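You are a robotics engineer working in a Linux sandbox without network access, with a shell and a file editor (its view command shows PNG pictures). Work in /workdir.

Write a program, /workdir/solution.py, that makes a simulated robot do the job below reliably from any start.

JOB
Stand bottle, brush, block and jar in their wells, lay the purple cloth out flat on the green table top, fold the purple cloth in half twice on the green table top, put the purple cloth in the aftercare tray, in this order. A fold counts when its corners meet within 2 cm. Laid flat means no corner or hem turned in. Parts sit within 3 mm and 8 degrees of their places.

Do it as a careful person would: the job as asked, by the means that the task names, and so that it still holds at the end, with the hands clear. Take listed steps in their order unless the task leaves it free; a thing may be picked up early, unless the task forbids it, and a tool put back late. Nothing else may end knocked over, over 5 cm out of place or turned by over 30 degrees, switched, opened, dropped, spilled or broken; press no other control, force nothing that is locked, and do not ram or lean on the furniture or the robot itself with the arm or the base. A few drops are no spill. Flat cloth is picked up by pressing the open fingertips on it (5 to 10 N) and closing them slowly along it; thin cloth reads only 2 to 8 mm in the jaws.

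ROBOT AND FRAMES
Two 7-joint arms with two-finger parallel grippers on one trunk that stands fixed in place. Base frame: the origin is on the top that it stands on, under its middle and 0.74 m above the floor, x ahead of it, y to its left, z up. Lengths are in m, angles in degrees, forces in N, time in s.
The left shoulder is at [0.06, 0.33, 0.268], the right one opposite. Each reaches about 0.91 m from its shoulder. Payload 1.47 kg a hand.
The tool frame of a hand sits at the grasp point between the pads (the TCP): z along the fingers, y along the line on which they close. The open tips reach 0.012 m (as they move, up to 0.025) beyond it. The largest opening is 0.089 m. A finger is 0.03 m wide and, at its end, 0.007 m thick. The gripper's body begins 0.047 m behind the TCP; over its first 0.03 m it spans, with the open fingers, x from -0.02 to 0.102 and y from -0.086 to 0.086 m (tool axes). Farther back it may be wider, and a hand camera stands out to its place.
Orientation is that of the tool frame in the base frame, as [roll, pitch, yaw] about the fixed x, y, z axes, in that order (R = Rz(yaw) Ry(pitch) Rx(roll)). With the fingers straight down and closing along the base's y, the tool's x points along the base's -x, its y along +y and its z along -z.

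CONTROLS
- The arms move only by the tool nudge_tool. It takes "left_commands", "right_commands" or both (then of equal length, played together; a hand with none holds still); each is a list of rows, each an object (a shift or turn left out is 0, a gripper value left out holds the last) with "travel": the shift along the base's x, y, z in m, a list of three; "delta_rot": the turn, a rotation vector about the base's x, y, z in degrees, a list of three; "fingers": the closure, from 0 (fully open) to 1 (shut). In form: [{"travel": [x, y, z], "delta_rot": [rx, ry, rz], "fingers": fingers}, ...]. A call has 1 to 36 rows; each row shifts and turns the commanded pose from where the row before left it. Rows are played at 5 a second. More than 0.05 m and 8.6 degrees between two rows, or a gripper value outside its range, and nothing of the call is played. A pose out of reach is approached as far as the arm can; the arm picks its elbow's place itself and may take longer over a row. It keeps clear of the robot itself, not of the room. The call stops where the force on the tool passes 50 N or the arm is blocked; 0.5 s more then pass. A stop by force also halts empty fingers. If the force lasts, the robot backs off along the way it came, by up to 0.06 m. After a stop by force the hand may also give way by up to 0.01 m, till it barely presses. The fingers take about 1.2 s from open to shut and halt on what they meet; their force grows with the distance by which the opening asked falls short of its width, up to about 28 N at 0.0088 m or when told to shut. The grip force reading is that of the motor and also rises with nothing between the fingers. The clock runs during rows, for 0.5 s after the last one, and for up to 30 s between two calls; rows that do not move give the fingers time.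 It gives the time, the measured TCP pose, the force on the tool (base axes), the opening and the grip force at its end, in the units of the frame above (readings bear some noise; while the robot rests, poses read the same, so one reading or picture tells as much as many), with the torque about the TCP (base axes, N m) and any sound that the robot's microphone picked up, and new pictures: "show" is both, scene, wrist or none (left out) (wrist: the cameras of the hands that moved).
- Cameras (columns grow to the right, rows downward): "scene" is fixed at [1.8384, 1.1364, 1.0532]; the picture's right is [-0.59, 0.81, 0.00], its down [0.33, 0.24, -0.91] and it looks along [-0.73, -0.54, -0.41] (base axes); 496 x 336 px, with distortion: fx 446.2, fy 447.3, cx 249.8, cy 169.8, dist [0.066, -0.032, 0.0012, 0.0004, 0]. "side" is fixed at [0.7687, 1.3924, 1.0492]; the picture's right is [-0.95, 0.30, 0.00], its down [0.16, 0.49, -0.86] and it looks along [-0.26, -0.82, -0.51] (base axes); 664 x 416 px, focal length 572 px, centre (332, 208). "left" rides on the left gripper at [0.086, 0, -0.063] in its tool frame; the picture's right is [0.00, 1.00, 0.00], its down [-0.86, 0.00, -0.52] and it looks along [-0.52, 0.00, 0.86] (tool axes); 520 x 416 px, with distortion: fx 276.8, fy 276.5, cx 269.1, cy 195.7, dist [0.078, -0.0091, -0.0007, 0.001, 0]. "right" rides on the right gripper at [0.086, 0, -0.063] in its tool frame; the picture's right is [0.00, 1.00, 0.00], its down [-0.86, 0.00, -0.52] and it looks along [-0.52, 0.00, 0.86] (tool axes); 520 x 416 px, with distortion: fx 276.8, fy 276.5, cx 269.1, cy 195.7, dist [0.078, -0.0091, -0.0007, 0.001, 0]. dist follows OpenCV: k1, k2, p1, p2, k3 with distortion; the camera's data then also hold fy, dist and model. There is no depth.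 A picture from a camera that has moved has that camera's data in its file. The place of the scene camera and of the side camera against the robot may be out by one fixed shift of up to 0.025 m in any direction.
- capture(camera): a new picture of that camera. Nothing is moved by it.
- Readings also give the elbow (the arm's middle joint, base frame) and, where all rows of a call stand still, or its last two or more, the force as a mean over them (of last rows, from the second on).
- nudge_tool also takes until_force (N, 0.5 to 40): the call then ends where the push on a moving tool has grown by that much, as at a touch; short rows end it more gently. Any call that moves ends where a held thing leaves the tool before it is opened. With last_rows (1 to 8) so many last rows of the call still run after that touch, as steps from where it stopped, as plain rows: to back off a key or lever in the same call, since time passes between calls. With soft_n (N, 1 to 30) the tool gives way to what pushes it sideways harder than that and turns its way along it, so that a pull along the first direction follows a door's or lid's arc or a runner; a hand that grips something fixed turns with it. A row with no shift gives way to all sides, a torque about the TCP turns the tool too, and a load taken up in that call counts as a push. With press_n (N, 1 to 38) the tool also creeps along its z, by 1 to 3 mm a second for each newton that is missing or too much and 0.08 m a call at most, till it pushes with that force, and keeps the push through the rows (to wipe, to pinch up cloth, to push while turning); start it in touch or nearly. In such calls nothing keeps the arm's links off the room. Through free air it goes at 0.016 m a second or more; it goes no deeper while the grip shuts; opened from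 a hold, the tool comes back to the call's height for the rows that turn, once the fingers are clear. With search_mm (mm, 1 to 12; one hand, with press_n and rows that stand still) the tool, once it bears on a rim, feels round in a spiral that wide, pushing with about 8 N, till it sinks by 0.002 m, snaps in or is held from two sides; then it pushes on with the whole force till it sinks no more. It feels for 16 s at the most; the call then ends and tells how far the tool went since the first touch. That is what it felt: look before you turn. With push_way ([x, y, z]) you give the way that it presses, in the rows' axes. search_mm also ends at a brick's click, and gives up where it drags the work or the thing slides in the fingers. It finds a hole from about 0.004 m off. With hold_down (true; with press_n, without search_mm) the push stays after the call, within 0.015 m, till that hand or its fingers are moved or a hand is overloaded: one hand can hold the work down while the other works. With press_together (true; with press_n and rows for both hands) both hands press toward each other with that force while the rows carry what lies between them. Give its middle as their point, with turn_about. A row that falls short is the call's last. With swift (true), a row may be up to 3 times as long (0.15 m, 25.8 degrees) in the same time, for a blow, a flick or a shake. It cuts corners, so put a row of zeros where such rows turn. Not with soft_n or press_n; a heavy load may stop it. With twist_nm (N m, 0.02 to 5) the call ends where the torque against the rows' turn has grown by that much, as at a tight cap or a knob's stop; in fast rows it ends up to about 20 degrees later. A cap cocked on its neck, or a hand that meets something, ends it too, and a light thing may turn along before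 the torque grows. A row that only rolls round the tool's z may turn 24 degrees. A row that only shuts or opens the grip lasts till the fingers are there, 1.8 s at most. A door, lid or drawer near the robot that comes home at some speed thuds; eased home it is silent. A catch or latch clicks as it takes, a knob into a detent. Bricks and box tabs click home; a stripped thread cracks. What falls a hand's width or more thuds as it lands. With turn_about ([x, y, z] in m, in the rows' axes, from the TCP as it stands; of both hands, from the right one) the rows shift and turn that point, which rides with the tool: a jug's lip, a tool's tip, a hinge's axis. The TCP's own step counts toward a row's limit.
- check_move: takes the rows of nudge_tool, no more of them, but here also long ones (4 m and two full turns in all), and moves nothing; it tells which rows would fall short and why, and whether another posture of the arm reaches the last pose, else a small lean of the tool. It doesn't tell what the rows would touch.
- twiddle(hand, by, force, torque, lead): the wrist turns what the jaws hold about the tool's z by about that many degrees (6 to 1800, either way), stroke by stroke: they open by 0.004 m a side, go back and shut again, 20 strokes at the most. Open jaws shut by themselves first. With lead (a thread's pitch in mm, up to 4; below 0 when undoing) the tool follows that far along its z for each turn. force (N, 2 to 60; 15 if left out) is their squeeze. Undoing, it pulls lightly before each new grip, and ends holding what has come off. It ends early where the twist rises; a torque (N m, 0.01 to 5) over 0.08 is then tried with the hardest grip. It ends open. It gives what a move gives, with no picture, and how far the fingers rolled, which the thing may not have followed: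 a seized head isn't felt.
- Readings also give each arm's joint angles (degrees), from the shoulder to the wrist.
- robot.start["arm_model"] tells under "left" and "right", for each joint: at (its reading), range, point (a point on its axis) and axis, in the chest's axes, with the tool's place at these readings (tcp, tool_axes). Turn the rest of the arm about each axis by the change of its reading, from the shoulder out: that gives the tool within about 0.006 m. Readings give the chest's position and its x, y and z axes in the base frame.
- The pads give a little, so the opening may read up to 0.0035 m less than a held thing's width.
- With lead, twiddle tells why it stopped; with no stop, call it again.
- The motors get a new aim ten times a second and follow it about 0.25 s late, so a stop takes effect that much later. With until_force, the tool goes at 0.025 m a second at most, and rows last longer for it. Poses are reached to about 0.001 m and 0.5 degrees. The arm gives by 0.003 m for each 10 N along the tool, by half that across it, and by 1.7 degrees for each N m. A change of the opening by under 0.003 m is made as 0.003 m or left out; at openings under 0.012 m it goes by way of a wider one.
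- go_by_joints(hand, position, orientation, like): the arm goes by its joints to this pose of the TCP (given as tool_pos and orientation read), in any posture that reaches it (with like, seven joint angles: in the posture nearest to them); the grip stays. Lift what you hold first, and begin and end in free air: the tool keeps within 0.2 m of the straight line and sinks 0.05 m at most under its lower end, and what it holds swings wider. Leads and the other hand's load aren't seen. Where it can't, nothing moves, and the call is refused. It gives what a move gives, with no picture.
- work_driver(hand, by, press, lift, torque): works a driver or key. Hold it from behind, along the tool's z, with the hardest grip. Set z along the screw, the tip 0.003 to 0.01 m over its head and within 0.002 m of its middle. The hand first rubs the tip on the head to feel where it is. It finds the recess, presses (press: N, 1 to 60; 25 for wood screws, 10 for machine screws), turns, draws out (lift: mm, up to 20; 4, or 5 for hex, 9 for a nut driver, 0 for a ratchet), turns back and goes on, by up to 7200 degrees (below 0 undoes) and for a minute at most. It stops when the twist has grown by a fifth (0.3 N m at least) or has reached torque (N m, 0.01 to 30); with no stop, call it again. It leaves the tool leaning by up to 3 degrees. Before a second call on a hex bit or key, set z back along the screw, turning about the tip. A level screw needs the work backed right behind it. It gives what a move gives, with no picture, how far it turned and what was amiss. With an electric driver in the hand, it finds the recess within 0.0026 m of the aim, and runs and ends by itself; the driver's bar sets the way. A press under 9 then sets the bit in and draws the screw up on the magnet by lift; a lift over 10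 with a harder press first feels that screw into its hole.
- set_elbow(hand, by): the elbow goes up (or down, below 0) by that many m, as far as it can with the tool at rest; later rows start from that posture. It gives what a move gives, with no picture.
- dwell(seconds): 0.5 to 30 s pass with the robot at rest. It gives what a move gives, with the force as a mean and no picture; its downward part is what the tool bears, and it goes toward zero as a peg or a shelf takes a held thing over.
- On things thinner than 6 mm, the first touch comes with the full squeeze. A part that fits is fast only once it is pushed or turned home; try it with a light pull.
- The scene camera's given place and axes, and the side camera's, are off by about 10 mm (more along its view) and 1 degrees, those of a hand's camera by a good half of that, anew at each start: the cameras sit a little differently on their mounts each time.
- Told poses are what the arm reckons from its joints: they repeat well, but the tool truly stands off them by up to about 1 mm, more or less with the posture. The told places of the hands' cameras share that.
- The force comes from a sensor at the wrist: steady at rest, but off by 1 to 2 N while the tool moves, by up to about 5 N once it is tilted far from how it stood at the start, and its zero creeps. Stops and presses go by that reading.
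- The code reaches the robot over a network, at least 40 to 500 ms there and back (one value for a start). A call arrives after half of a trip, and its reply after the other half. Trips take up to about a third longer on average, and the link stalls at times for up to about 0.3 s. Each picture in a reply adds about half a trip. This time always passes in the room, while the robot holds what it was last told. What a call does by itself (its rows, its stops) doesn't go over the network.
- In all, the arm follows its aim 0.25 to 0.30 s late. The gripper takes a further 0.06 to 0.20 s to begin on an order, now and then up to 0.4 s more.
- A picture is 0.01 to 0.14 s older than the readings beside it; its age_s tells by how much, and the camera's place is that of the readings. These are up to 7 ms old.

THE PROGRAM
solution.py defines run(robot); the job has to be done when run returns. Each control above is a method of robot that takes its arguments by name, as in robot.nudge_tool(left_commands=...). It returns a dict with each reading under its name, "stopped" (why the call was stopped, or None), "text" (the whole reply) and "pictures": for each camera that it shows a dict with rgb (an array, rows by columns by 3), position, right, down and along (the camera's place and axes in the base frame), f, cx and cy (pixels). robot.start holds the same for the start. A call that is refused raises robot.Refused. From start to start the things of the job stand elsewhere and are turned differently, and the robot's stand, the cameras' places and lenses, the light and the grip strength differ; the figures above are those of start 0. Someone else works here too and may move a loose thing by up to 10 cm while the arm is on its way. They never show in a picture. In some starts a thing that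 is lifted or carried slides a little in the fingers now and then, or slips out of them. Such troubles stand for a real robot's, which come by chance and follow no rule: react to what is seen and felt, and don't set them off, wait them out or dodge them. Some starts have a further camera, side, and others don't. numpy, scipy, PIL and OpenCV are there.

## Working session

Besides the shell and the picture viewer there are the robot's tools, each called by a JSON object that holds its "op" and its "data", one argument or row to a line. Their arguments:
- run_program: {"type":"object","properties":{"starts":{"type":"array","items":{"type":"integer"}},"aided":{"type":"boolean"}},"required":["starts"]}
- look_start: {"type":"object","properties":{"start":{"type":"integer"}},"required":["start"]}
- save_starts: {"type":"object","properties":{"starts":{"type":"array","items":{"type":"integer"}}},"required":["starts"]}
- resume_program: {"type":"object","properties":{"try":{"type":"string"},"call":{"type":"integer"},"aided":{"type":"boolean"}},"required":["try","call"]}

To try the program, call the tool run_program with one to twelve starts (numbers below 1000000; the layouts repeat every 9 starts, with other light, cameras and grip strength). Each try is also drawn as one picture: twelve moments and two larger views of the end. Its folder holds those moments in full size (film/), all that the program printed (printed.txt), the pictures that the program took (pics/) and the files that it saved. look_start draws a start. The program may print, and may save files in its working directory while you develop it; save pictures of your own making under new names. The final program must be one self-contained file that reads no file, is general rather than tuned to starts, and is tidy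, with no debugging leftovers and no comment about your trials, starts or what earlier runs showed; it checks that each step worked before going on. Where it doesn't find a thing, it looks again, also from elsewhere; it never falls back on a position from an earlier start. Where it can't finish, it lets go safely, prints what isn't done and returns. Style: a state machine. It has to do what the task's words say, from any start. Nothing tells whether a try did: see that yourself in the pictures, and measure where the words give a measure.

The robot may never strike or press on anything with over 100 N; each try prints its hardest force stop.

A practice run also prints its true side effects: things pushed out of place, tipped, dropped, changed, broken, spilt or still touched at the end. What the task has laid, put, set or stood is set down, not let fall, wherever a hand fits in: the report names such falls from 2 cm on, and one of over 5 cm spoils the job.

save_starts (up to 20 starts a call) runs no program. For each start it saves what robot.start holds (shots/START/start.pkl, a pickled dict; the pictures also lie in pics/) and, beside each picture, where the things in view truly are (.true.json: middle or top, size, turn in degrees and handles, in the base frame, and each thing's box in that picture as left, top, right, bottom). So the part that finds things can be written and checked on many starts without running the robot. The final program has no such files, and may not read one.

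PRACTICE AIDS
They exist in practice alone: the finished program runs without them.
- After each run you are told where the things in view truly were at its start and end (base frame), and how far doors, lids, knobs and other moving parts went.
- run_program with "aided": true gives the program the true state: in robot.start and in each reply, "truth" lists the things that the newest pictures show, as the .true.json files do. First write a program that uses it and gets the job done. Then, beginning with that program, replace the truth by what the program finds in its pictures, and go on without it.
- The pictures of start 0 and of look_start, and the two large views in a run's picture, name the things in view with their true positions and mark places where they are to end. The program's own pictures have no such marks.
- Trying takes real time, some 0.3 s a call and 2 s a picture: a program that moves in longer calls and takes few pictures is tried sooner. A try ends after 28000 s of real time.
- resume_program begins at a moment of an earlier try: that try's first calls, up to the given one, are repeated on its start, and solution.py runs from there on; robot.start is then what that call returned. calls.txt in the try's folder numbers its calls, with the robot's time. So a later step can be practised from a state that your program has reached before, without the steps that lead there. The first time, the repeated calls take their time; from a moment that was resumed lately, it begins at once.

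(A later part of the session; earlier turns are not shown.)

```bash
cd /workdir && cat src/b_arm.py src/e_shapes.py
```

```text
# ---------------------------------------------------------------- the arms' shape and joints

# The things on the table to the left, and the sign that stands at its back.
NEXT_TABLE = (Box(Pose(np.array([0.2, 0.9, 0.0]), np.eye(3)), (0.8, 1.0, 0.12)),
              Box(Pose(np.array([-0.1, 1.0, 0.0]), np.eye(3)), (0.3, 1.0, 0.34)))


def tip_reach(opening):
    """How far the fingertips stand beyond the TCP; the linkage swings on an arc."""
    return np.sqrt(0.0547 ** 2 - (opening / 2 - 0.0095) ** 2) - 0.030


def block_points(xs, ys, zs):
    return np.array(list(itertools.product(xs, ys, zs)), float)


def finger_points(opening):
    """Points on the fingers, in the tool frame."""
    half, tip = opening / 2, tip_reach(opening)
    across = np.linspace(-0.015, 0.015, 5)
    one = np.vstack([
        block_points(across, (half, half + 0.007), (tip,)),
        block_points(across, (half, half + 0.014), tip - np.array([0.01, 0.02, 0.03, 0.04]))])
    return np.vstack([one, one * (1, -1, 1)])


def housing_points(opening):
    """Points on the knuckles, the gripper's body and its camera, in the tool frame."""
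    half, tip = opening / 2, tip_reach(opening)
    knuckle = np.linspace((0, half + 0.018, tip - 0.045), (0, 0.056 + 0.7 * half, tip - 0.075), 4)
    knuckles = [(knuckle + (x, 0, 0)) * (1, side, 1) for x in (-0.01, 0.01) for side in (-1, 1)]
    return np.vstack(knuckles + [
        block_points((-0.027, 0, 0.027), np.linspace(-0.052, 0.052, 6), (-0.047,)),
        block_points((-0.035, 0.035), (-0.05, 0, 0.05), (-0.09, -0.14)),
        block_points((-0.058,), (-0.018, 0, 0.018), (-0.08, -0.125)),
        block_points((0.075, 0.093), (-0.02, 0, 0.02), (-0.055,)),
        block_points((0.11,), (-0.02, 0, 0.02), (-0.08,))])


def hand_clearance(poses, opening, obstacles):
    """The least gap between the hand at these poses and the obstacles, table and side wall."""
    fingers = np.vstack([pose.apply(finger_points(opening)) for pose in poses])
    housing = np.vstack([pose.apply(housing_points(opening)) for pose in poses])
    points = np.vstack([fingers, housing])
    gaps = [housing[:, 2].min(), points[:, 1].min() - SIDE_WALL_Y]
    return min(gaps + [box.distance(points).min() for box in obstacles])


class Arm:
    """Forward and inverse kinematics and clearances; all methods take batches of postures."""

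    RADII = np.array([0.07, 0.07, 0.07, 0.08, 0.05, 0.055, 0.05, 0.05, 0.055, 0.045, 0.045, 0.045,
                      0.055, 0.045, 0.03, 0.02, 0.02, 0.025])
    HAND_BALLS = np.array([[0, 0, -0.11], [0, 0, -0.05], [0.09, 0, -0.075],
                           [0, 0.055, -0.055], [0, -0.055, -0.055], [0, 0, 0]])
    FOREARM = 6

    def __init__(self, model, chest):
        self.rest = np.array(model["at"], float)
        self.range = np.array(model["range"], float)
        self.points = chest.apply(model["point"])
        self.axes = unit(np.array(model["axis"], float) @ chest.R.T)
        tool = Rotation.from_matrix(np.array(model["tool_axes"], float).T).as_matrix()
        self.tool = chest @ Pose(np.array(model["tcp"], float), tool)
        self.cross = np.array([np.cross(np.eye(3), axis) for axis in self.axes])
        self.shoulder = self.points[0]

    def forward(self, q):
        """TCP positions, tool axes, and each joint's point and axis."""
        angles = np.radians(q - self.rest)[..., None, None]
        R, t = np.tile(np.eye(3), (len(q), 1, 1)), np.zeros((len(q), 3))
        points, axes = [], []
        for i, K in enumerate(self.cross):
            points.append(R @ self.points[i] + t)
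            axes.append(R @ self.axes[i])
            R = R @ (np.eye(3) + np.sin(angles[:, i]) * K + (1 - np.cos(angles[:, i])) * (K @ K))
            t = points[-1] - R @ self.points[i]
        return R @ self.tool.p + t, R @ self.tool.R, np.stack(points, 1), np.stack(axes, 1)

    def step(self, q, goal):
        """The least joint motion toward the goal, and how far off the goal was."""
        p, R, points, axes = self.forward(q)
        twist = Rotation.from_matrix(goal.R @ R.transpose(0, 2, 1)).as_rotvec()
        error = np.concatenate([goal.p - p, twist], 1)
        J = np.concatenate([np.cross(axes, p[:, None] - points), axes], 2)
        gram = J.transpose(0, 2, 1) @ J + 1e-5 * np.eye(6)
        dq = np.degrees(J @ np.linalg.solve(gram, error[..., None]))[..., 0]
        dq *= np.minimum(1, 25 / np.maximum(np.abs(dq).max(1, keepdims=True), 1e-9))
        return q + dq, np.linalg.norm(error, axis=1)

    def follow(self, q, poses):
        """The postures that the controller passes along the poses, and which paths hold."""
        path, held = [q], np.ones(len(q), bool)
        for pose in poses:
            for _ in range(3):
                q, error = self.step(q, pose)
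            held &= (error < 0.002) & (np.abs(q - path[-1]).max(1) < 25)
            path.append(q)
        return np.stack(path, 1), held

    def postures(self, goal, count=120):
        """A spread of postures that reach the goal, with the wrist bent either way."""
        low, high = np.array([[-120, -70, -120, 60, -170, -90, -170],
                              [120, 70, 120, 175, 170, 120, 170]])
        q = np.random.default_rng(0).uniform(low, high, (count, 7))
        for _ in range(40):
            q, error = self.step(q, goal)
        q = wrap(q[error < 1e-4] - self.range.mean(1)) + self.range.mean(1)
        return q[(self.slack(q) > 0) & (np.abs(q[:, 5]) > 10)]

    def agility(self, q):
        """The Jacobian's least singular value; near zero the joints must race to follow."""
        p, _, points, axes = self.forward(q)
        J = np.concatenate([np.cross(axes, p[:, None] - points), 0.3 * axes], 2)
        return np.sqrt(np.abs(np.linalg.eigvalsh(J.transpose(0, 2, 1) @ J)[:, 0]))

    def slack(self, q):
        return np.minimum(q - self.range[:, 0], self.range[:, 1] - q).min(-1)

    def balls(self, q):
        """Centres of the balls (radii in RADII) that cover the arm from shoulder to fingertips."""
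        p, R, points, axes = self.forward(q)
        shoulder, upper, elbow, wrist, flange = (points[:, i] for i in (0, 2, 3, 4, 6))
        reach = np.sum((wrist - elbow) * axes[:, 4], 1, keepdims=True) * axes[:, 4]
        arm = [shoulder, (shoulder + upper) / 2, (upper + elbow) / 2, elbow, elbow - 0.075 * axes[:, 3],
               wrist - 0.8 * reach, wrist - 0.5 * reach, wrist - 0.25 * reach, wrist,
               wrist + 0.05 * axes[:, 5], flange - 0.07 * R[:, :, 2], flange]
        hand = p[:, None] + self.HAND_BALLS @ R.transpose(0, 2, 1)
        return np.concatenate([np.stack(arm, 1), hand], 1)

    def gap(self, q, other=None):
        """The least gap to walls, mast, the next table's things, own column and the other arm's balls.

        The hand's own gap to the side wall and to things on the table is left to hand_clearance.
        """
        c, r = self.balls(q), self.RADII
        links = slice(0, len(r) - len(self.HAND_BALLS))
        far = slice(self.FOREARM + 1, None)
        own = c[:, far] - self.shoulder
        gaps = [c[..., 0] - r - BACK_WALL_X,
                c[:, links, 1] - r[links] - SIDE_WALL_Y,
                c[:, links, 2] - r[links] - 0.055,
                np.linalg.norm(c[..., :2], axis=-1) - r - MAST_RADIUS + 0.03,
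                np.linalg.norm(own, axis=-1) - r[far] - r[0],
                np.linalg.norm(np.where(UP, np.maximum(own, 0), own), axis=-1) - r[far] - COLUMN_RADIUS]
        gaps += [box.distance(c) - r for box in NEXT_TABLE]
        if other is not None:
            gaps.append((np.linalg.norm(c[:, :, None] - other, axis=-1) - r[:, None] - r).min(2))
        return np.concatenate(gaps, 1).min(1)

    def margin(self, q, other=None):
        """The gap, or less where a joint nears its end or would race; 5 degrees count as 1 cm."""
        flat = q.reshape(-1, 7)
        degrees = np.min([self.slack(flat), 90 - np.abs(flat[:, 1]), flat[:, 3] - 25], 0)
        least = np.min([self.gap(flat, other), 0.002 * degrees, 0.7 * (self.agility(flat) - 0.015)], 0)
        return least.reshape(q.shape[:-1])

    def air(self, q, other):
        """The gap, for postures in which the hand is to be above everything on the table."""
        p, R = self.forward(q)[:2]
        hand = p[:, None] + housing_points(MAX_OPENING)[::3] @ R.transpose(0, 2, 1)
        tips = p[:, None] + finger_points(MAX_OPENING)[::5] @ R.transpose(0, 2, 1)
        lowest = np.concatenate([hand, tips], 1).min(1)
        return np.min([self.gap(q, other), lowest[:, 2] - 0.105, lowest[:, 1] - SIDE_WALL_Y - 0.005], 0)

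    def route(self, start, goal, other, rng, direct=True):
        """Postures between which straight joint motions lead through free air to the goal, if any."""
        ends = self.air(np.array([start, goal]), other)

        def free(a, b):
            a, b = np.broadcast_arrays(np.atleast_2d(a), np.atleast_2d(b))
            good = np.ones(len(a), bool)
            for count in (4, int(np.abs(b - a).max(initial=0) / 5) + 2):
                q = np.linspace(a[good], b[good], count + 2)[1:-1].reshape(-1, 7)
                if len(q):
                    needed = np.min([room - 0.003 + 4e-4 * np.abs(q - end).max(1)
                                     for room, end in zip(ends, (start, goal))], 0)
                    good[good] = (self.air(q, other) > np.minimum(needed, 0.018)).reshape(count, -1).all(0)
            return good

        if direct and free(start, goal)[0]:
            return [goal]
        from_start, to_goal = [[start]], [[goal]]
        for spread in (15, 25, 35, 45, 45, 45):
            q = start + rng.uniform(size=(1500, 7)) * (goal - start) + rng.normal(0, spread, (1500, 7))
            q = q[(self.slack(q) > 3) & (self.air(q, other) > 0.02)][:150]
            for tree in (from_start, to_goal):
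                tips = np.array([branch[-1] for branch in tree])
                nearest = np.linalg.norm(q[:, None] - tips, axis=-1).argmin(1)
                for parents in (0 * nearest, nearest):
                    tree += [tree[parents[i]] + [q[i]] for i in np.flatnonzero(free(tips[parents], q))]
            routes = [a + b[-2::-1] for a in from_start for b in to_goal if np.array_equal(a[-1], b[-1])]
            if routes:
                return min(routes, key=lambda r: np.linalg.norm(np.diff(r, axis=0), axis=1).sum())[1:]
        return []

    def hops(self, a, b):
        """A straight joint motion, cut into pieces in which the tool hardly strays or dips."""
        p = self.forward(np.linspace(a, b, 15))[0]
        stray = np.linalg.norm(p - np.linspace(p[0], p[-1], 15), axis=1).max()
        if stray < 0.12 and p[:, 2].min() > min(p[0, 2], p[-1, 2]) - 0.02:
            return [b]
        return self.hops(a, (a + b) / 2) + self.hops((a + b) / 2, b)


# ---------------------------------------------------------------- finding a known shape

@dataclass(frozen=True, eq=False)
class Skin:
    """Points on a thing's surface, their normals, and the colours that each may show."""
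    points: np.ndarray
    normals: np.ndarray
    colours: np.ndarray

    @staticmethod
    def of(*patches):
        return Skin(np.vstack([points for points, _, _ in patches]),
                    np.vstack([np.broadcast_to(normal, points.shape) for points, normal, _ in patches]),
                    np.concatenate([np.full(len(points), colours) for points, _, colours in patches]))

    def above(self, z):
        keep = self.points[:, 2] > z
        return Skin(self.points[keep], self.normals[keep], self.colours[keep])

    def match(self, views, p, R, covers=0, unseen=0.2):
        """For each pose, from 0 to 1, how well the views show these colours.

        Pixels of the colours in `covers` may lie over the thing and say nothing about it;
        a colour none of whose points is in sight counts as `unseen`.
        """
        points = self.points @ R.transpose(0, 2, 1) + p[:, None]
        normals = self.normals @ R.transpose(0, 2, 1)
        seen = hits = 0.0
        for view in views:
            labels = view.label_at(view.project(points))
            facing = np.sum(normals * unit(view.pose.p - points), -1)
            weight = np.clip(facing - 0.15, 0, 1) * (labels & (HIDDEN | covers) == 0)
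            seen, hits = seen + weight, hits + weight * (labels & self.colours > 0)
        groups = self.colours[:, None] == np.unique(self.colours)
        shares = (hits @ groups + 0.5 * unseen) / (seen @ groups + 0.5)
        return np.exp(np.log(shares).mean(1))

    def search(self, views, p, R, reach, level=True, **how):
        """The best pose near the given ones, and its match; with `level`, at their height and tilt."""
        if not len(p):
            return None, 0.0
        rng = np.random.default_rng(0)
        play = np.array([reach, reach, 0, 0, 0, 0.2] if level else [reach] * 3 + [0.2] * 3)
        for keep, scale in ((60, 1.0), (30, 0.5), (15, 0.25), (8, 0.12), (8, 0.06)):
            for _ in range(1 if level else 3):
                best = np.argsort(-self.match(views, p, R, **how))[:keep].repeat(12)
                spread = scale * play * rng.normal(size=(len(best), 6)) * (np.arange(len(best)) % 12 > 0)[:, None]
                p, R = p[best] + spread[:, :3], Rotation.from_rotvec(spread[:, 3:]).as_matrix() @ R[best]
        matches = self.match(views, p, R, **how)
        return Pose(p[matches.argmax()], R[matches.argmax()]), float(matches.max())


def over_table(points):
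    x, y = points[..., 0], points[..., 1]
    return (TABLE_X[0] < x) & (x < TABLE_X[1] + 0.01) & (TABLE_Y[0] < y) & (y < TABLE_Y[1])


def blobs(views, colours, z, count=4, within=over_table):
    """Where the largest patches of these colours lie, were they at height z."""
    spots = []
    for view in views:
        mask = cv2.morphologyEx((view.labels & colours > 0).astype(np.uint8), cv2.MORPH_OPEN, np.ones((3, 3)))
        _, _, stats, centres = cv2.connectedComponentsWithStats(mask)
        if len(centres) > 1:
            points = view.on_plane(centres[1:][np.argsort(-stats[1:, cv2.CC_STAT_AREA])], z)
            spots += list(points[within(points)][:count])
    return np.reshape(spots, (-1, 3))


def poses_around(spots, anchor, rest, yaws):
    """Poses, turned by the yaws from the axes `rest`, that put the thing's `anchor` on each spot."""
    R = np.array([turn(UP, yaw) @ rest for yaw in yaws])
    return (spots[:, None] - R @ anchor).reshape(-1, 3), np.tile(R, (len(spots), 1, 1))


def rim_of(view, pose, vertices):
    """The vertices of a convex body that make its outline in the view, in order."""
    if view.pose.local(pose.apply(vertices))[:, 2].min() < 0.01:
        return vertices[:0]
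    pixels = view.project(pose.apply(vertices)).astype(np.float32)
    return vertices[cv2.convexHull(pixels, returnPoints=False)[:, 0]]


def loop_samples(view, pose, loop):
    """Points a few pixels apart on a closed loop, with their pixels and the outward normals."""
    ring = np.vstack([loop, loop[:1]])
    drawn = view.project(pose.apply(ring))
    lengths = np.r_[0, np.cumsum(np.linalg.norm(np.diff(drawn, axis=0), axis=1))]
    along = np.linspace(0, lengths[-1], int(np.clip(lengths[-1] / 3, 12, 200)), endpoint=False) + 1
    points, ahead = (np.stack([np.interp(at, lengths, axis) for axis in ring.T], 1)
                     for at in (along, along + 0.2))
    pixels = view.project(pose.apply(points))
    tangents = unit(view.project(pose.apply(ahead)) - pixels)
    winding = np.sign(cv2.contourArea(drawn.astype(np.float32), oriented=True))
    return points, pixels, winding * tangents[:, ::-1] * (1, -1)


def find_edges(view, pixels, normals, reach, contrast):
    """The offset of the clearest edge along each normal, and its strength.

    `contrast` is the change of colour from outside to inside; None takes any change, and one
    that sums to zero takes a change of tint whatever the shading.
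    """
    steps = np.arange(-reach - 1, reach + 1.1, 0.5)
    lines = (pixels[:, None] + steps[:, None] * normals[:, None]).astype(np.float32)
    profile = cv2.remap(view.smooth, lines[..., 0], lines[..., 1], cv2.INTER_LINEAR,
                        borderMode=cv2.BORDER_REPLICATE)
    if contrast is not None and sum(contrast) == 0:
        profile = 2 * profile / (profile.mean(2, keepdims=True) + 5)
    else:
        profile = profile / (profile.mean((1, 2), keepdims=True) + 15)
    change = profile[:, :-2] - profile[:, 2:]
    slope = np.linalg.norm(change, axis=-1) if contrast is None else change @ unit(np.array(contrast))
    peak = (slope[:, 1:-1] >= slope[:, :-2]) & (slope[:, 1:-1] > slope[:, 2:])
    best = (slope[:, 1:-1] * peak * np.exp(-0.5 * (steps[2:-2] / reach) ** 2)).argmax(1)
    row = np.arange(len(best))
    before, top, after = (slope[row, best + k] for k in range(3))
    offsets = steps[2:-2][best] + 0.25 * (before - after) / np.minimum(before - 2 * top + after, -1e-9)
    return offsets, top * peak[row, best]


@dataclass(frozen=True, eq=False)
class Fit:
    """A fitted pose, the share of its outline that the pictures bear out, and the points seen."""
    pose: Pose
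    support: float
    count: int


ON_TABLE = (0.01, 0.01, 0.0, 0.0, 0.0, 8.0)
ANY_WAY = (0.004, 0.004, 0.004, 6.0, 6.0, 6.0)
MOUNT_PLAY = np.array([0.004, 0.004, 0.007, 0.5, 0.5, 0.5])


def fit_outline(views, thing, pose, play=ON_TABLE, reaches=(5, 3, 2), axes=np.eye(3), calibrate=False):
    """Move the thing till its outline lies on the pictures' edges.

    `play` is how far it may shift and turn in `axes`.  With `calibrate`, the camera's place on
    its mount is found too, from the fingers' outline and views from several sides.
    """
    play, camera = np.array(play), views[0].camera
    frame = Pose(pose.p, axes)
    inner = frame.inverse() @ pose

    def placed(x):
        if calibrate:
            camera.mount = x[6:] * MOUNT_PLAY
        return frame.nudged(x[:6] * play) @ inner

    def misses(x):
        now = placed(x)
        return np.concatenate([np.sum((view.project((fixed or now).apply(points)) - edge) * normals, 1)
                               for view, fixed, points, edge, normals in pairs])

    def residuals(x):
        gaps = misses(x) * weights / (0.3 * reach)
        return np.r_[np.sign(gaps) * np.sqrt(np.log1p(gaps ** 2)), 0.7 * x]

    x = np.r_[np.zeros(6), camera.mount / MOUNT_PLAY] if calibrate else np.zeros(6)
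    for reach in reaches:
        pairs, weights = [], np.zeros(0)
        for view in views:
            lines = [(None, *line) for line in thing.outline(view, placed(x))]
            lines += [(view.tool, *line) for line in finger_outline(view)] if calibrate else []
            for fixed, points, pixels, normals, contrast in lines:
                offsets, strength = find_edges(view, pixels, normals, reach, contrast)
                pairs.append((view, fixed, points, pixels + offsets[:, None] * normals, normals))
                weights = np.r_[weights, np.clip(strength / 0.05, 0, 1)]
        if len(weights) < 10:
            return Fit(pose, 0.0, 0)
        x = optimize.least_squares(residuals, x, max_nfev=15, xtol=1e-3, ftol=1e-4).x
    borne = (np.abs(misses(x)) < 1.2) & (weights > 0.5)
    return Fit(placed(x), float(borne.mean()), len(borne))


def calibrate_on(views, thing):
    """Find the thing and the camera's place on its mount together, from several first guesses."""
    camera = views[0].camera
    best = (0.8, None, camera.mount)
    for guess in np.vstack([block_points((0,), (0,), (0, 0.012, -0.012)),
                            block_points((-0.006, 0.006), (-0.006, 0.006), (-0.006, 0.006))]):
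        camera.mount = np.r_[guess, 0, 0, 0]
        pose, match = thing.search(views)
        if match > 0.6:
            fit = fit_outline(views, thing, pose, reaches=(24, 16, 10, 6, 4, 3, 2), calibrate=True)
            best = max(best, (fit.support, fit.pose, camera.mount), key=rating)
        if best[0] > 0.92:
            break
    _, pose, camera.mount = best
    return pose


def finger_outline(view):
    """Samples on the straight edges of the open fingers, as visible_samples gives them."""
    edges = np.array([[(15, 3.5, -0.35), (15, 7, -0.35)], [(8, 0.7, 0), (-10, 0.7, 0)],
                      [(-15, 0.63, -6), (-15, 0.63, -25)], [(15, 8.2, -3), (15, 8.2, -11)]]) / 1000
    samples = []
    for side in (-1, 1):
        ends = (edges + (0, view.opening / 2, tip_reach(view.opening))) * (1, side, 1)
        middle = view.project(view.tool.apply(ends.mean((0, 1))))
        for start, end in ends:
            points = np.linspace(start, end, 6)
            pixels = view.project(view.tool.apply(points))
            normal = unit(pixels[-1] - pixels[0])[::-1] * (1, -1)
            normal *= np.sign(normal @ (pixels[0] - middle))
            samples.append((points, pixels, np.tile(normal, (6, 1)), (-1, -1, -1)))
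    return samples


def visible_samples(view, pose, loop, contrast, covers=0, outside=(), inside=()):
    """The loop's samples, less those under the fingers or the colours `covers`.

    Only samples that appear outside, or inside, the other loops given are kept.
    """
    if len(loop) < 3:
        return []
    points, pixels, normals = loop_samples(view, pose, loop)
    keep = np.ones(len(points), bool)
    for offset in (-3, 0, 3):
        keep &= view.label_at(pixels + offset * normals) & (HIDDEN | covers) == 0
    for others, side in ((outside, -1), (inside, 1)):
        for other in filter(len, others):
            drawn = view.project(pose.apply(other)).astype(np.float32)
            keep &= side * np.array([cv2.pointPolygonTest(drawn, tuple(p), True) for p in pixels]) > 0.8
    return [(points[keep], pixels[keep], normals[keep], contrast)] if keep.any() else []
```

```bash
cd /workdir && cat src/f_things.py src/g_plan.py
```

```text
# ---------------------------------------------------------------- the things of the job

def rectangle(half_x, half_y, z):
    return block_points((-half_x, half_x), (-half_y, half_y), (z,))


def frame_points(half_x, half_y, z):
    """Points along the sides of a level rectangle."""
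    xs, ys = np.linspace(-half_x, half_x, 7), np.linspace(-half_y, half_y, 5)
    return np.vstack([block_points(xs, (-half_y, half_y), (z,)), block_points((-half_x, half_x), ys, (z,))])


def circle(radius, z, count):
    return np.array([radius * heading(angle) + z * UP for angle in np.arange(count) * 360 / count])


class WoodenTray:
    size = (0.33, 0.2, 0.018)
    floor = 0.006
    stance = 0.176  # from its middle to where it bears on the table
    body = np.vstack([rectangle(0.1647, 0.1, 0), rectangle(0.1652, 0.1005, 0.0163)])
    skin = Skin.of((frame_points(0.155, 0.09, 0.012), UP, WOOD), (frame_points(0.08, 0.04, floor), UP, WOOD),
                   (frame_points(0.178, 0.113, floor), UP, TABLE))

    @classmethod
    def outline(cls, view, pose):
        return visible_samples(view, pose, rim_of(view, pose, cls.body), (1, 0, -1), PURPLE)

    @classmethod
    def search(cls, views):
        around = block_points((-0.04, 0, 0.04), (-0.04, 0, 0.04), (0,))
        spots = (blobs(views, WOOD, cls.floor, 1)[:, None] + around).reshape(-1, 3)
        return cls.skin.search(views, *poses_around(spots, cls.floor * UP, np.eye(3), range(0, 180, 15)), 0.02, covers=PURPLE)


class Tray:
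    """The aftercare tray; its x axis points from the wells to the cloth's compartment."""
    size = (0.258, 0.194, 0.028)
    floor, insert_top = 0.004, 0.0258
    wells_x, compartment_x = -0.092, 0.032
    body = np.vstack([rectangle(0.1255, 0.0935, 0), rectangle(0.1272, 0.0952, 0.003),
                      rectangle(0.1292, 0.0971, 0.0253), rectangle(0.128, 0.0959, 0.028)])
    skin = Skin.of((block_points((-0.119, -0.065), np.linspace(-0.085, 0.085, 9), (insert_top,)), UP, DARK),
                   (frame_points(0.075, 0.08, 0.016) + (0.04, 0, 0), UP, PALE),
                   (frame_points(0.14, 0.108, 0.014), UP, TABLE))

    @classmethod
    def outline(cls, view, pose):
        """The tray against the table, the dark insert against the tray, and the wells' mouths."""
        eye, (back, front), half = pose.local(view.pose.p), (cls.wells_x - 0.032, cls.wells_x + 0.032), 0.092
        rear, left, right = np.where([eye[0] < back, eye[1] > half, eye[1] < -half], 0.0272, cls.insert_top)
        foot = cls.floor if eye[0] > front else cls.insert_top
        insert = np.array([(back, -half, rear), (back, half, rear), (back, half, left), (front, half, left),
                           (front, half, foot), (front, -half, foot), (front, -half, right), (back, -half, right)])
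        covers = PURPLE | PINK | TEAL | GOLD | WOOD
        samples = (visible_samples(view, pose, rim_of(view, pose, cls.body), (1, -1, 0), covers)
                   + visible_samples(view, pose, insert, (-1, -1, -1), covers,
                                     inside=[rim_of(view, pose, rectangle(0.127, 0.095, 0.0272))]))
        for part in PARTS:
            mouth, bottom = (rim_of(view, pose, part.well + (cls.wells_x, part.well_y, z))
                             for z in (cls.insert_top, cls.floor))
            samples += visible_samples(view, pose, mouth, (1, 1, 1), covers, inside=[bottom])
            samples += visible_samples(view, pose, mouth, (-1, -1, -1), covers, outside=[bottom])
        return samples

    @classmethod
    def boxes(cls, pose):
        """The insert and the compartment's three outer walls."""
        walls = [((-0.0945, 0), (0.069, 0.194)), ((0.1265, 0), (0.005, 0.194)),
                 ((0, -0.0945), (0.258, 0.005)), ((0, 0.0945), (0.258, 0.005))]
        return [Box(pose @ Pose(at_height(at, 0), np.eye(3)), (*size, cls.size[2])) for at, size in walls]

    @classmethod
    def search(cls, views):
        anchor = np.array([cls.wells_x, 0, cls.insert_top])
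        spots = blobs(views, DARK, cls.insert_top, 2)
        return cls.skin.search(views, *poses_around(spots, anchor, np.eye(3), range(0, 360, 10)), 0.015, covers=PURPLE)


class Part:
    """A part; its frame has the origin in the middle of its foot and z along its axis.

    It is told by its `mark`, a colour and the height at which that is seen.  The fingertips
    grip it from `grip_from` upward.  `well` is the outline of its well.
    """

    def __init__(self, name, size, skin, well, mark, well_y, grip_from):
        self.name, self.size, self.skin, self.well = name, size, skin, well
        self.mark, self.well_y, self.grip_from = mark, well_y, grip_from
        x, y, z = size
        self.corners = block_points((-x / 2, 0, x / 2), (-y / 2, 0, y / 2), np.linspace(0, z, 4))

    def seat(self, tray):
        return tray @ Pose(np.array([Tray.wells_x, self.well_y, Tray.floor]), np.eye(3))

    def middle(self, pose):
        return pose.apply(self.size[2] / 2 * UP)

    def rests(self, lying):
        """Ways to look for it: its axes, the headings to try, a colour, the point that shows it, a skin."""
        colours, along = self.mark
        if lying:
            return [(turn((1, 0, 0), 90), range(start, start + 90, 15), colours, along * UP, self.skin)
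                    for start in range(0, 360, 90)]
        return [(np.eye(3), (0,) if self.round else range(0, 180, 15), colours, along * UP, self.skin)]

    def search(self, views, floor, within, lying=False):
        """The merit and pose of the best fit, standing or else lying on the floor at that height."""
        around = block_points((-0.01, 0, 0.01), (-0.01, 0, 0.01), (0,))
        found = []
        for rest, yaws, colours, anchor, skin in self.rests(lying):
            height = floor + ((anchor - self.corners) @ rest[2]).max()
            spots = (blobs(views, colours, height, 6, within)[:, None] + around).reshape(-1, 3)
            pose, _ = skin.search(views, *poses_around(spots, anchor, rest, yaws), 0.006, unseen=0.45)
            found.append(self.rated(views, pose, 0.05 * lying + 0.25 * (skin is not self.skin), skin=skin))
        return max(found, key=rating)

    def search_leaning(self, views):
        """The same for any attitude; it takes views from two places."""
        colours, along = self.mark
        spots = np.vstack([blobs(views, colours, z, 3) for z in (0.01, 0.025, 0.04, 0.055)])
        rests = [turn(axis, tilt) for axis in np.eye(3)[:1 if self.round else 2] for tilt in (10, 35, 60, 85, 110)]
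        found = []
        for start in range(0, 360, 90):
            poses = [poses_around(spots, along * UP, rest, range(start, start + 90, 22)) for rest in rests]
            pose, _ = self.skin.search(views, *map(np.vstack, zip(*poses)), 0.006, level=False, unseen=0.45)
            found.append(self.rated(views, pose, 0.17, ANY_WAY))
        return max(found, key=rating)

    def rated(self, views, pose, doubt=0.0, play=ON_TABLE, skin=None):
        """The merit of a likely pose, 0 if it does not convince, and that pose refined."""
        def match(at):
            return (skin or self.skin).match(views, at.p[None], at.R[None], unseen=0.45)[0]

        fit = pose and match(pose) > 0.35 and fit_outline(views, self, pose, play, (6, 4, 3, 2))
        merit = fit and fit.count > 25 and fit.support > 0.5 and match(fit.pose) + fit.support - doubt
        return (merit, fit.pose) if merit and merit > 1.15 else (0.0, None)


class RoundPart(Part):
    """A turned part, from convex `pieces` of (z, radius) and `bands` of (z, z, slope, colours), in mm."""
    round = True

    def __init__(self, name, pieces, bands, top, well_radius, **rest):
        self.bodies = [np.vstack([circle(r / 1000, z / 1000, 40) for z, r in piece]) for piece in pieces]
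        profile = np.vstack(pieces) / 1000
        height, radius = profile.max(0)
        patches = [(circle(0.6 * profile[-1, 1], height, 8), UP, top)]
        patches += [(circle(np.interp(z / 1000, *profile.T), z / 1000, 10), circle(1, slope, 10), colours)
                    for *ends, slope, colours in bands for z in ends]
        super().__init__(name, (2 * radius, 2 * radius, height), Skin.of(*patches),
                         circle(well_radius / 1000, 0, 40), **rest)

    def box(self, pose):
        return Box(pose, self.size, self.size[0] / 2)

    def outline(self, view, pose):
        rims = [rim_of(view, pose, body) for body in self.bodies]
        return [line for k, rim in enumerate(rims)
                for line in visible_samples(view, pose, rim, None, outside=rims[:k] + rims[k + 1:])]


class Jar(RoundPart):
    """Seen from straight above it is just its lid, which may be white with glare."""

    def rests(self, lying):
        radius, height, shine = self.size[0] / 2, self.size[2], GOLD | WOOD | PALE
        lid = Skin.of((circle(0.8 * radius, height, 12), UP, shine), (circle(1.4 * radius, height, 12), UP, TABLE))
        return super().rests(lying) + ([] if lying else [(np.eye(3), (0,), shine, height * UP, lid)])


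class Block(Part):
    """The buffing block: pink all round, but for its two broad grey faces."""
    round = False

    def __init__(self, name, **rest):
        xs, ys, zs = (-0.01, 0, 0.01), (-0.004, 0.004), (0.01, 0.03, 0.05)
        ends = [(block_points(xs, ys, (z,)), side * UP, PINK) for z, side in ((0.06, 1), (0, -1))]
        sides = [(block_points((0.015 * side,), ys, zs), (side, 0, 0), PINK) for side in (-1, 1)]
        faces = [(block_points(xs, (0.008 * side,), zs), (0, side, 0), GREY | TABLE) for side in (-1, 1)]
        super().__init__(name, (0.03, 0.016, 0.06), Skin.of(*ends, *sides, *faces),
                         rectangle(0.016, 0.009, 0), **rest)

    def rests(self, lying):
        if not lying:
            return super().rests(lying)
        face, round_it = (frame_points(0.015 + d, 0.03 + d, 0.008)[:, (0, 2, 1)] + 0.03 * UP for d in (-0.004, 0.006))
        flat = Skin.of((face, (0, 1, 0), PALE), (round_it, (0, 1, 0), TABLE | PINK | DARK))
        return [(turn((0, 1, 0), -90), range(0, 180, 15), PINK, np.array([0.015, 0, 0.03]), self.skin),
                (turn((1, 0, 0), 90), range(0, 180, 15), PALE | PINK, np.array([0, 0.008, 0.03]), flat),
                (turn((1, 0, 0), 90), range(0, 360, 15), PINK, np.array([0.015, 0, 0.03]), self.skin)]

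    def box(self, pose):
        return Box(pose, self.size)

    def outline(self, view, pose):
        eye, xs, zs = pose.local(view.pose.p), (-0.0148, 0.0148), (0.0005, 0.0582)
        body = block_points(xs, (-0.008, 0.008), zs)
        pink = [rim_of(view, pose, body[body[:, axis] == end]) for axis, ends in ((0, xs), (2, zs))
                for end, side in zip(ends, (-1, 1)) if side * (eye[axis] - end) > 0.02]
        lines = visible_samples(view, pose, rim_of(view, pose, body), None, outside=pink)
        return lines + [line for k, rim in enumerate(pink) for line in
                        visible_samples(view, pose, rim, (1, -1, 0), outside=pink[:k] + pink[k + 1:])]


@dataclass(frozen=True, eq=False)
class Portion:
    """A thing of which only the outline inside a box, in its own frame, is to count."""
    thing: object
    low: tuple = (-1, -1, -1)
    high: tuple = (1, 1, 1)

    def outline(self, view, pose):
        return [(points[kept], pixels[kept], normals[kept], contrast)
                for points, pixels, normals, contrast in self.thing.outline(view, pose)
                for kept in [((points > self.low) & (points < self.high)).all(1)] if kept.any()]


PARTS = (
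    RoundPart("bottle", [[(0, 14), (2, 15), (55, 15), (61, 9)], [(61, 8.8), (79, 8.8)]],
              [(4, 12, 0, TEAL), (26, 44, 0, GREY), (54, 58, 0.7, TEAL), (66, 75, 0, GREY)], GREY, 16.1,
              mark=(TEAL, 0.05), well_y=-0.0677, grip_from=0.031),
    RoundPart("brush", [[(0, 8.5), (2, 9.4), (38, 9.9), (52, 9.2)], [(52, 9), (68, 10.8), (76, 8)]],
              [(6, 36, 0, WOOD), (60, 70, 0, GREY)], GREY, 10.8,
              mark=(WOOD, 0.03), well_y=-0.0252, grip_from=0.036),
    Block("block", mark=(PINK, 0.055), well_y=0.012, grip_from=0.031),
    Jar("jar", [[(0, 20), (30, 20.4), (42, 20.4)]],
        [(8, 22, 0, GREY | TABLE), (34, 39, 0.3, GOLD | WOOD)], GOLD | WOOD | PALE, 21.2,
        mark=(GOLD | WOOD, 0.04), well_y=0.0615, grip_from=0.0275),
)


# ---------------------------------------------------------------- planning a part's transfer

@dataclass(frozen=True, eq=False)
class Transfer:
    """How the right hand takes a part from `pick` to `place`."""
    pick: Pose
    place: Pose
    grasp: Pose
    width: float
    into_well: bool
    way: list = field(default_factory=list)
    posture: np.ndarray = None

    @property
    def hover(self):
        return self.pick.raised(max(0.065, 0.115 - self.pick.p[2]))


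def pad_point(width):
    return (tip_reach(width) - 0.008) * UP


def grasp_on(part, yaw, tilt):
    """The hand's pose on an upright part, in the part's frame, and the part's width there."""
    R = hand_axes(yaw, tilt)
    width = part.size[1] if abs(R[1, 1]) > 0.5 else part.size[0]
    lowest, pad = (finger_points(width) @ R.T)[:, 2].min(), R @ pad_point(width)
    return Pose(np.array([-pad[0], -pad[1], part.grip_from - lowest]), R), width


def carrying_way(start, end, grasp, part, width, obstacles):
    """Waypoints from above one place to above another: low where there is room, else over the top."""
    def raised_to(pose, foot_z):
        return pose.raised(foot_z - (pose @ grasp.inverse()).apply(part.corners)[:, 2].min())

    def room(way):
        poses = sample_path(way)
        load = np.vstack([(pose @ grasp.inverse()).apply(part.corners) for pose in poses])
        return min([hand_clearance(poses, width, obstacles)] + [b.distance(load).min() for b in obstacles])

    first, last = raised_to(start, 0.04), raised_to(end, 0.04)
    enough = min(0.01, room([first, first]) - 0.001, room([last, last]) - 0.001)
    middle = first.toward(last, 0.5)
    ways = [[first, last]] + [[first, middle.shifted(reach * heading(angle)), last]
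                              for reach in (0.05, 0.1) for angle in range(0, 360, 45)]
    over = [raised_to(start, 0.095), raised_to(end, 0.095)]
    return next((way for way in ways if room(way) > enough), [first, *over, last])


def stands(pose):
    return pose.R[2, 2] > 0.98


def gap_round(pose, opening, obstacles):
    return hand_clearance([pose, pose.raised(0.03)], opening, obstacles)


def seating_options(part, pose, goal, obstacles):
    """Transfers of a standing part into its well, each with its cost."""
    if part.round:
        facings = [Pose(pose.p, turn(UP, spin) @ goal.R) for spin in (0, -20, 20, -45, 45, -70, 70, -90, 90)]
    else:
        facings = [pose, pose @ Pose(0 * UP, turn(UP, 180))]
    for yaw, tilt in itertools.product(range(0, 360, 15 if part.round else 90), (0, -15, 15, -30, 30, 42)):
        grasp, width = grasp_on(part, yaw, tilt)
        place_gap = gap_round(goal @ grasp, width + 0.008, obstacles)
        for facing in facings if place_gap > 0.002 else ():
            pick_gap = gap_round(facing @ grasp, width + 0.016, obstacles)
            if pick_gap > 0.002:
                cost = (abs(tilt + 3) / 30 + np.linalg.norm(facing.turn_to(goal)) / 120 + abs(wrap(yaw - 240)) / 400
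                        + 60 * max(0, 0.014 - pick_gap) + 150 * max(0, 0.012 - place_gap))
                yield cost, Transfer(facing @ grasp, goal @ grasp, grasp, width, True)


def grips_on(part, pose):
    """Hand poses that shut on the part, in whatever attitude it is, along a level line; with its width there."""
    axis = pose.R[:, 2]
    if not part.round:
        lines = list(zip(pose.R.T, part.size))
    elif stands(pose):
        lines = [(heading(angle), part.size[0]) for angle in range(0, 180, 30)]
    else:
        lines = [(unit(np.cross(axis, UP)), part.size[0]), (axis, part.size[2])]
    for (line, width), side, tilt, along in itertools.product(
            lines, (1, -1), (0, 25, -25, 48, 56), (0, 0.012, -0.012)):
        if abs(line[2]) < 0.6:
            y = side * line
            z = turn(y, tilt) @ unit(y * y[2] - UP)
            R = np.column_stack([np.cross(y, z), y, z])
            pick = Pose(part.middle(pose) + along * np.cross(y, np.cross(axis, y)) - R @ pad_point(width), R)
            yield pick.raised(max(0, 0.002 - pick.apply(finger_points(width))[:, 2].min())), width


def tipped(R, axis, to):
    """The axes R, turned the shortest way so that `axis` comes to point along `to`."""
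    return Rotation.align_vectors([to], [axis])[0].as_matrix() @ R


def resting_places(part, pose, spot):
    """Poses on the table at the spot, with their costs: upright, or else lying with its top turned from the arm."""
    def resting(R):
        middle = R @ (part.size[2] / 2 * UP)
        return Pose(spot - at_height(middle, (part.corners @ R.T)[:, 2].min()), R)

    upright = tipped(pose.R, pose.R[:, 2], UP)
    yield from ((0, resting(turn(UP, yaw) @ upright)) for yaw in range(0, 360, 30))
    if not part.round:
        yield from ((0, resting(turn(UP, yaw) @ tipped(pose.R, pose.R[:, 2], -UP))) for yaw in range(0, 360, 30))
    if not stands(pose):
        across = pose.R[:, np.abs(pose.R[2, :2]).argmin()]
        level = tipped(pose.R, across, unit(across * (1, 1, 0)))
        level = tipped(level, level[:, 2], unit(level[:, 2] * (1, 1, 0)))
        for angle in range(-90, 91, 30):
            yield 4 + abs(angle) / 30, resting(turn(UP, 20 + angle - bearing(level[:, 2])) @ level)


def staging_options(part, pose, obstacles):
    """Transfers of a part that has fallen, or stands hemmed in, to a free spot on the table."""
    spots = block_points(np.arange(0.26, 0.47, 0.02), np.arange(-0.26, 0.01, 0.02), (0,))
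    room = np.min([box.distance(spots) for box in obstacles], 0)
    spot = spots[(np.minimum(room, 0.1) - 0.2 * np.linalg.norm(spots - (0.38, -0.14, 0), axis=1)).argmax()]
    goals = list(resting_places(part, pose, spot))
    for pick, width in grips_on(part, pose):
        shutting = [hand_clearance([pick], width + play, obstacles) + 0.002 for play in (0.008, 0.001)]
        pick_gap = min(gap_round(pick, min(width + 0.016, MAX_OPENING), obstacles), *shutting)
        grasp = pose.inverse() @ pick
        off_centre = np.linalg.norm(pick.apply(pad_point(width)) - part.middle(pose))
        for cost, goal in goals if pick_gap > 0.001 else ():
            place = goal @ grasp
            if place.R[2, 2] < -0.5 and abs(place.R[2, 1]) < 0.3 and place.apply(finger_points(width))[:, 2].min() > 0:
                place_gap = gap_round(place, width + 0.012, obstacles)
                if place_gap > 0.003:
                    yield (cost + 40 * off_centre + 20 * width + np.linalg.norm(pick.turn_to(place)) / 120
                           + 100 * max(0, 0.008 - pick_gap) + 60 * max(0, 0.015 - place_gap),
                           Transfer(pick, place, grasp, width, False))


def plan_transfer(rig, part, pose, goal, obstacles, failed):
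    """Choose a grasp and an arm posture that take the part to its well or, failing that, to a better place.

    Grasps like the `failed` ones come last.
    """
    def like_failed(pick):
        return sum(np.linalg.norm(pick.p - old.p) < 0.02 and np.linalg.norm(pick.turn_to(old)) < 25 for old in failed)

    seating = seating_options(part, pose, goal, obstacles) if stands(pose) else ()
    for options in (seating, staging_options(part, pose, obstacles)):
        plan = choose_transfer(rig, part, [(cost + 2 * like_failed(o.pick), o) for cost, o in options], obstacles)
        if plan:
            return plan
    raise Trouble(f"no clear way to move the {part.name}")


def choose_transfer(rig, part, options, obstacles):
    """The cheapest option that the arm can carry out with a margin."""
    arm, known, best = rig.arms["right"], {}, (np.inf, None)

    def margin_at(pose):
        key = (*pose.p.round(3), *pose.R.round(1).ravel())
        if key not in known:
            known[key] = np.max(arm.margin(arm.postures(pose, 60)), initial=-1.0)
        return known[key]

    for cost, option in sorted(options, key=rating):
        if cost > best[0] - 0.3:
            break
        if any(cost + tightness(margin_at(pose)) > best[0] - 0.3 for pose in (option.place, option.pick)):
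            continue
        way = carrying_way(option.pick, option.place, option.grasp, part, option.width, obstacles)
        above = option.hover.raised(max(0, rig.HIGH - option.hover.p[2]))
        posture, margin = rig.best_posture(
            "right", [above, option.pick, *way, option.place, option.place.raised(0.1)])
        if cost + tightness(margin) < best[0]:
            best = cost + tightness(margin), replace(option, way=way, posture=posture)
    return best[1]


def tightness(margin):
    return np.inf if margin < 0.002 else 100 * max(0.0, 0.025 - margin)
```

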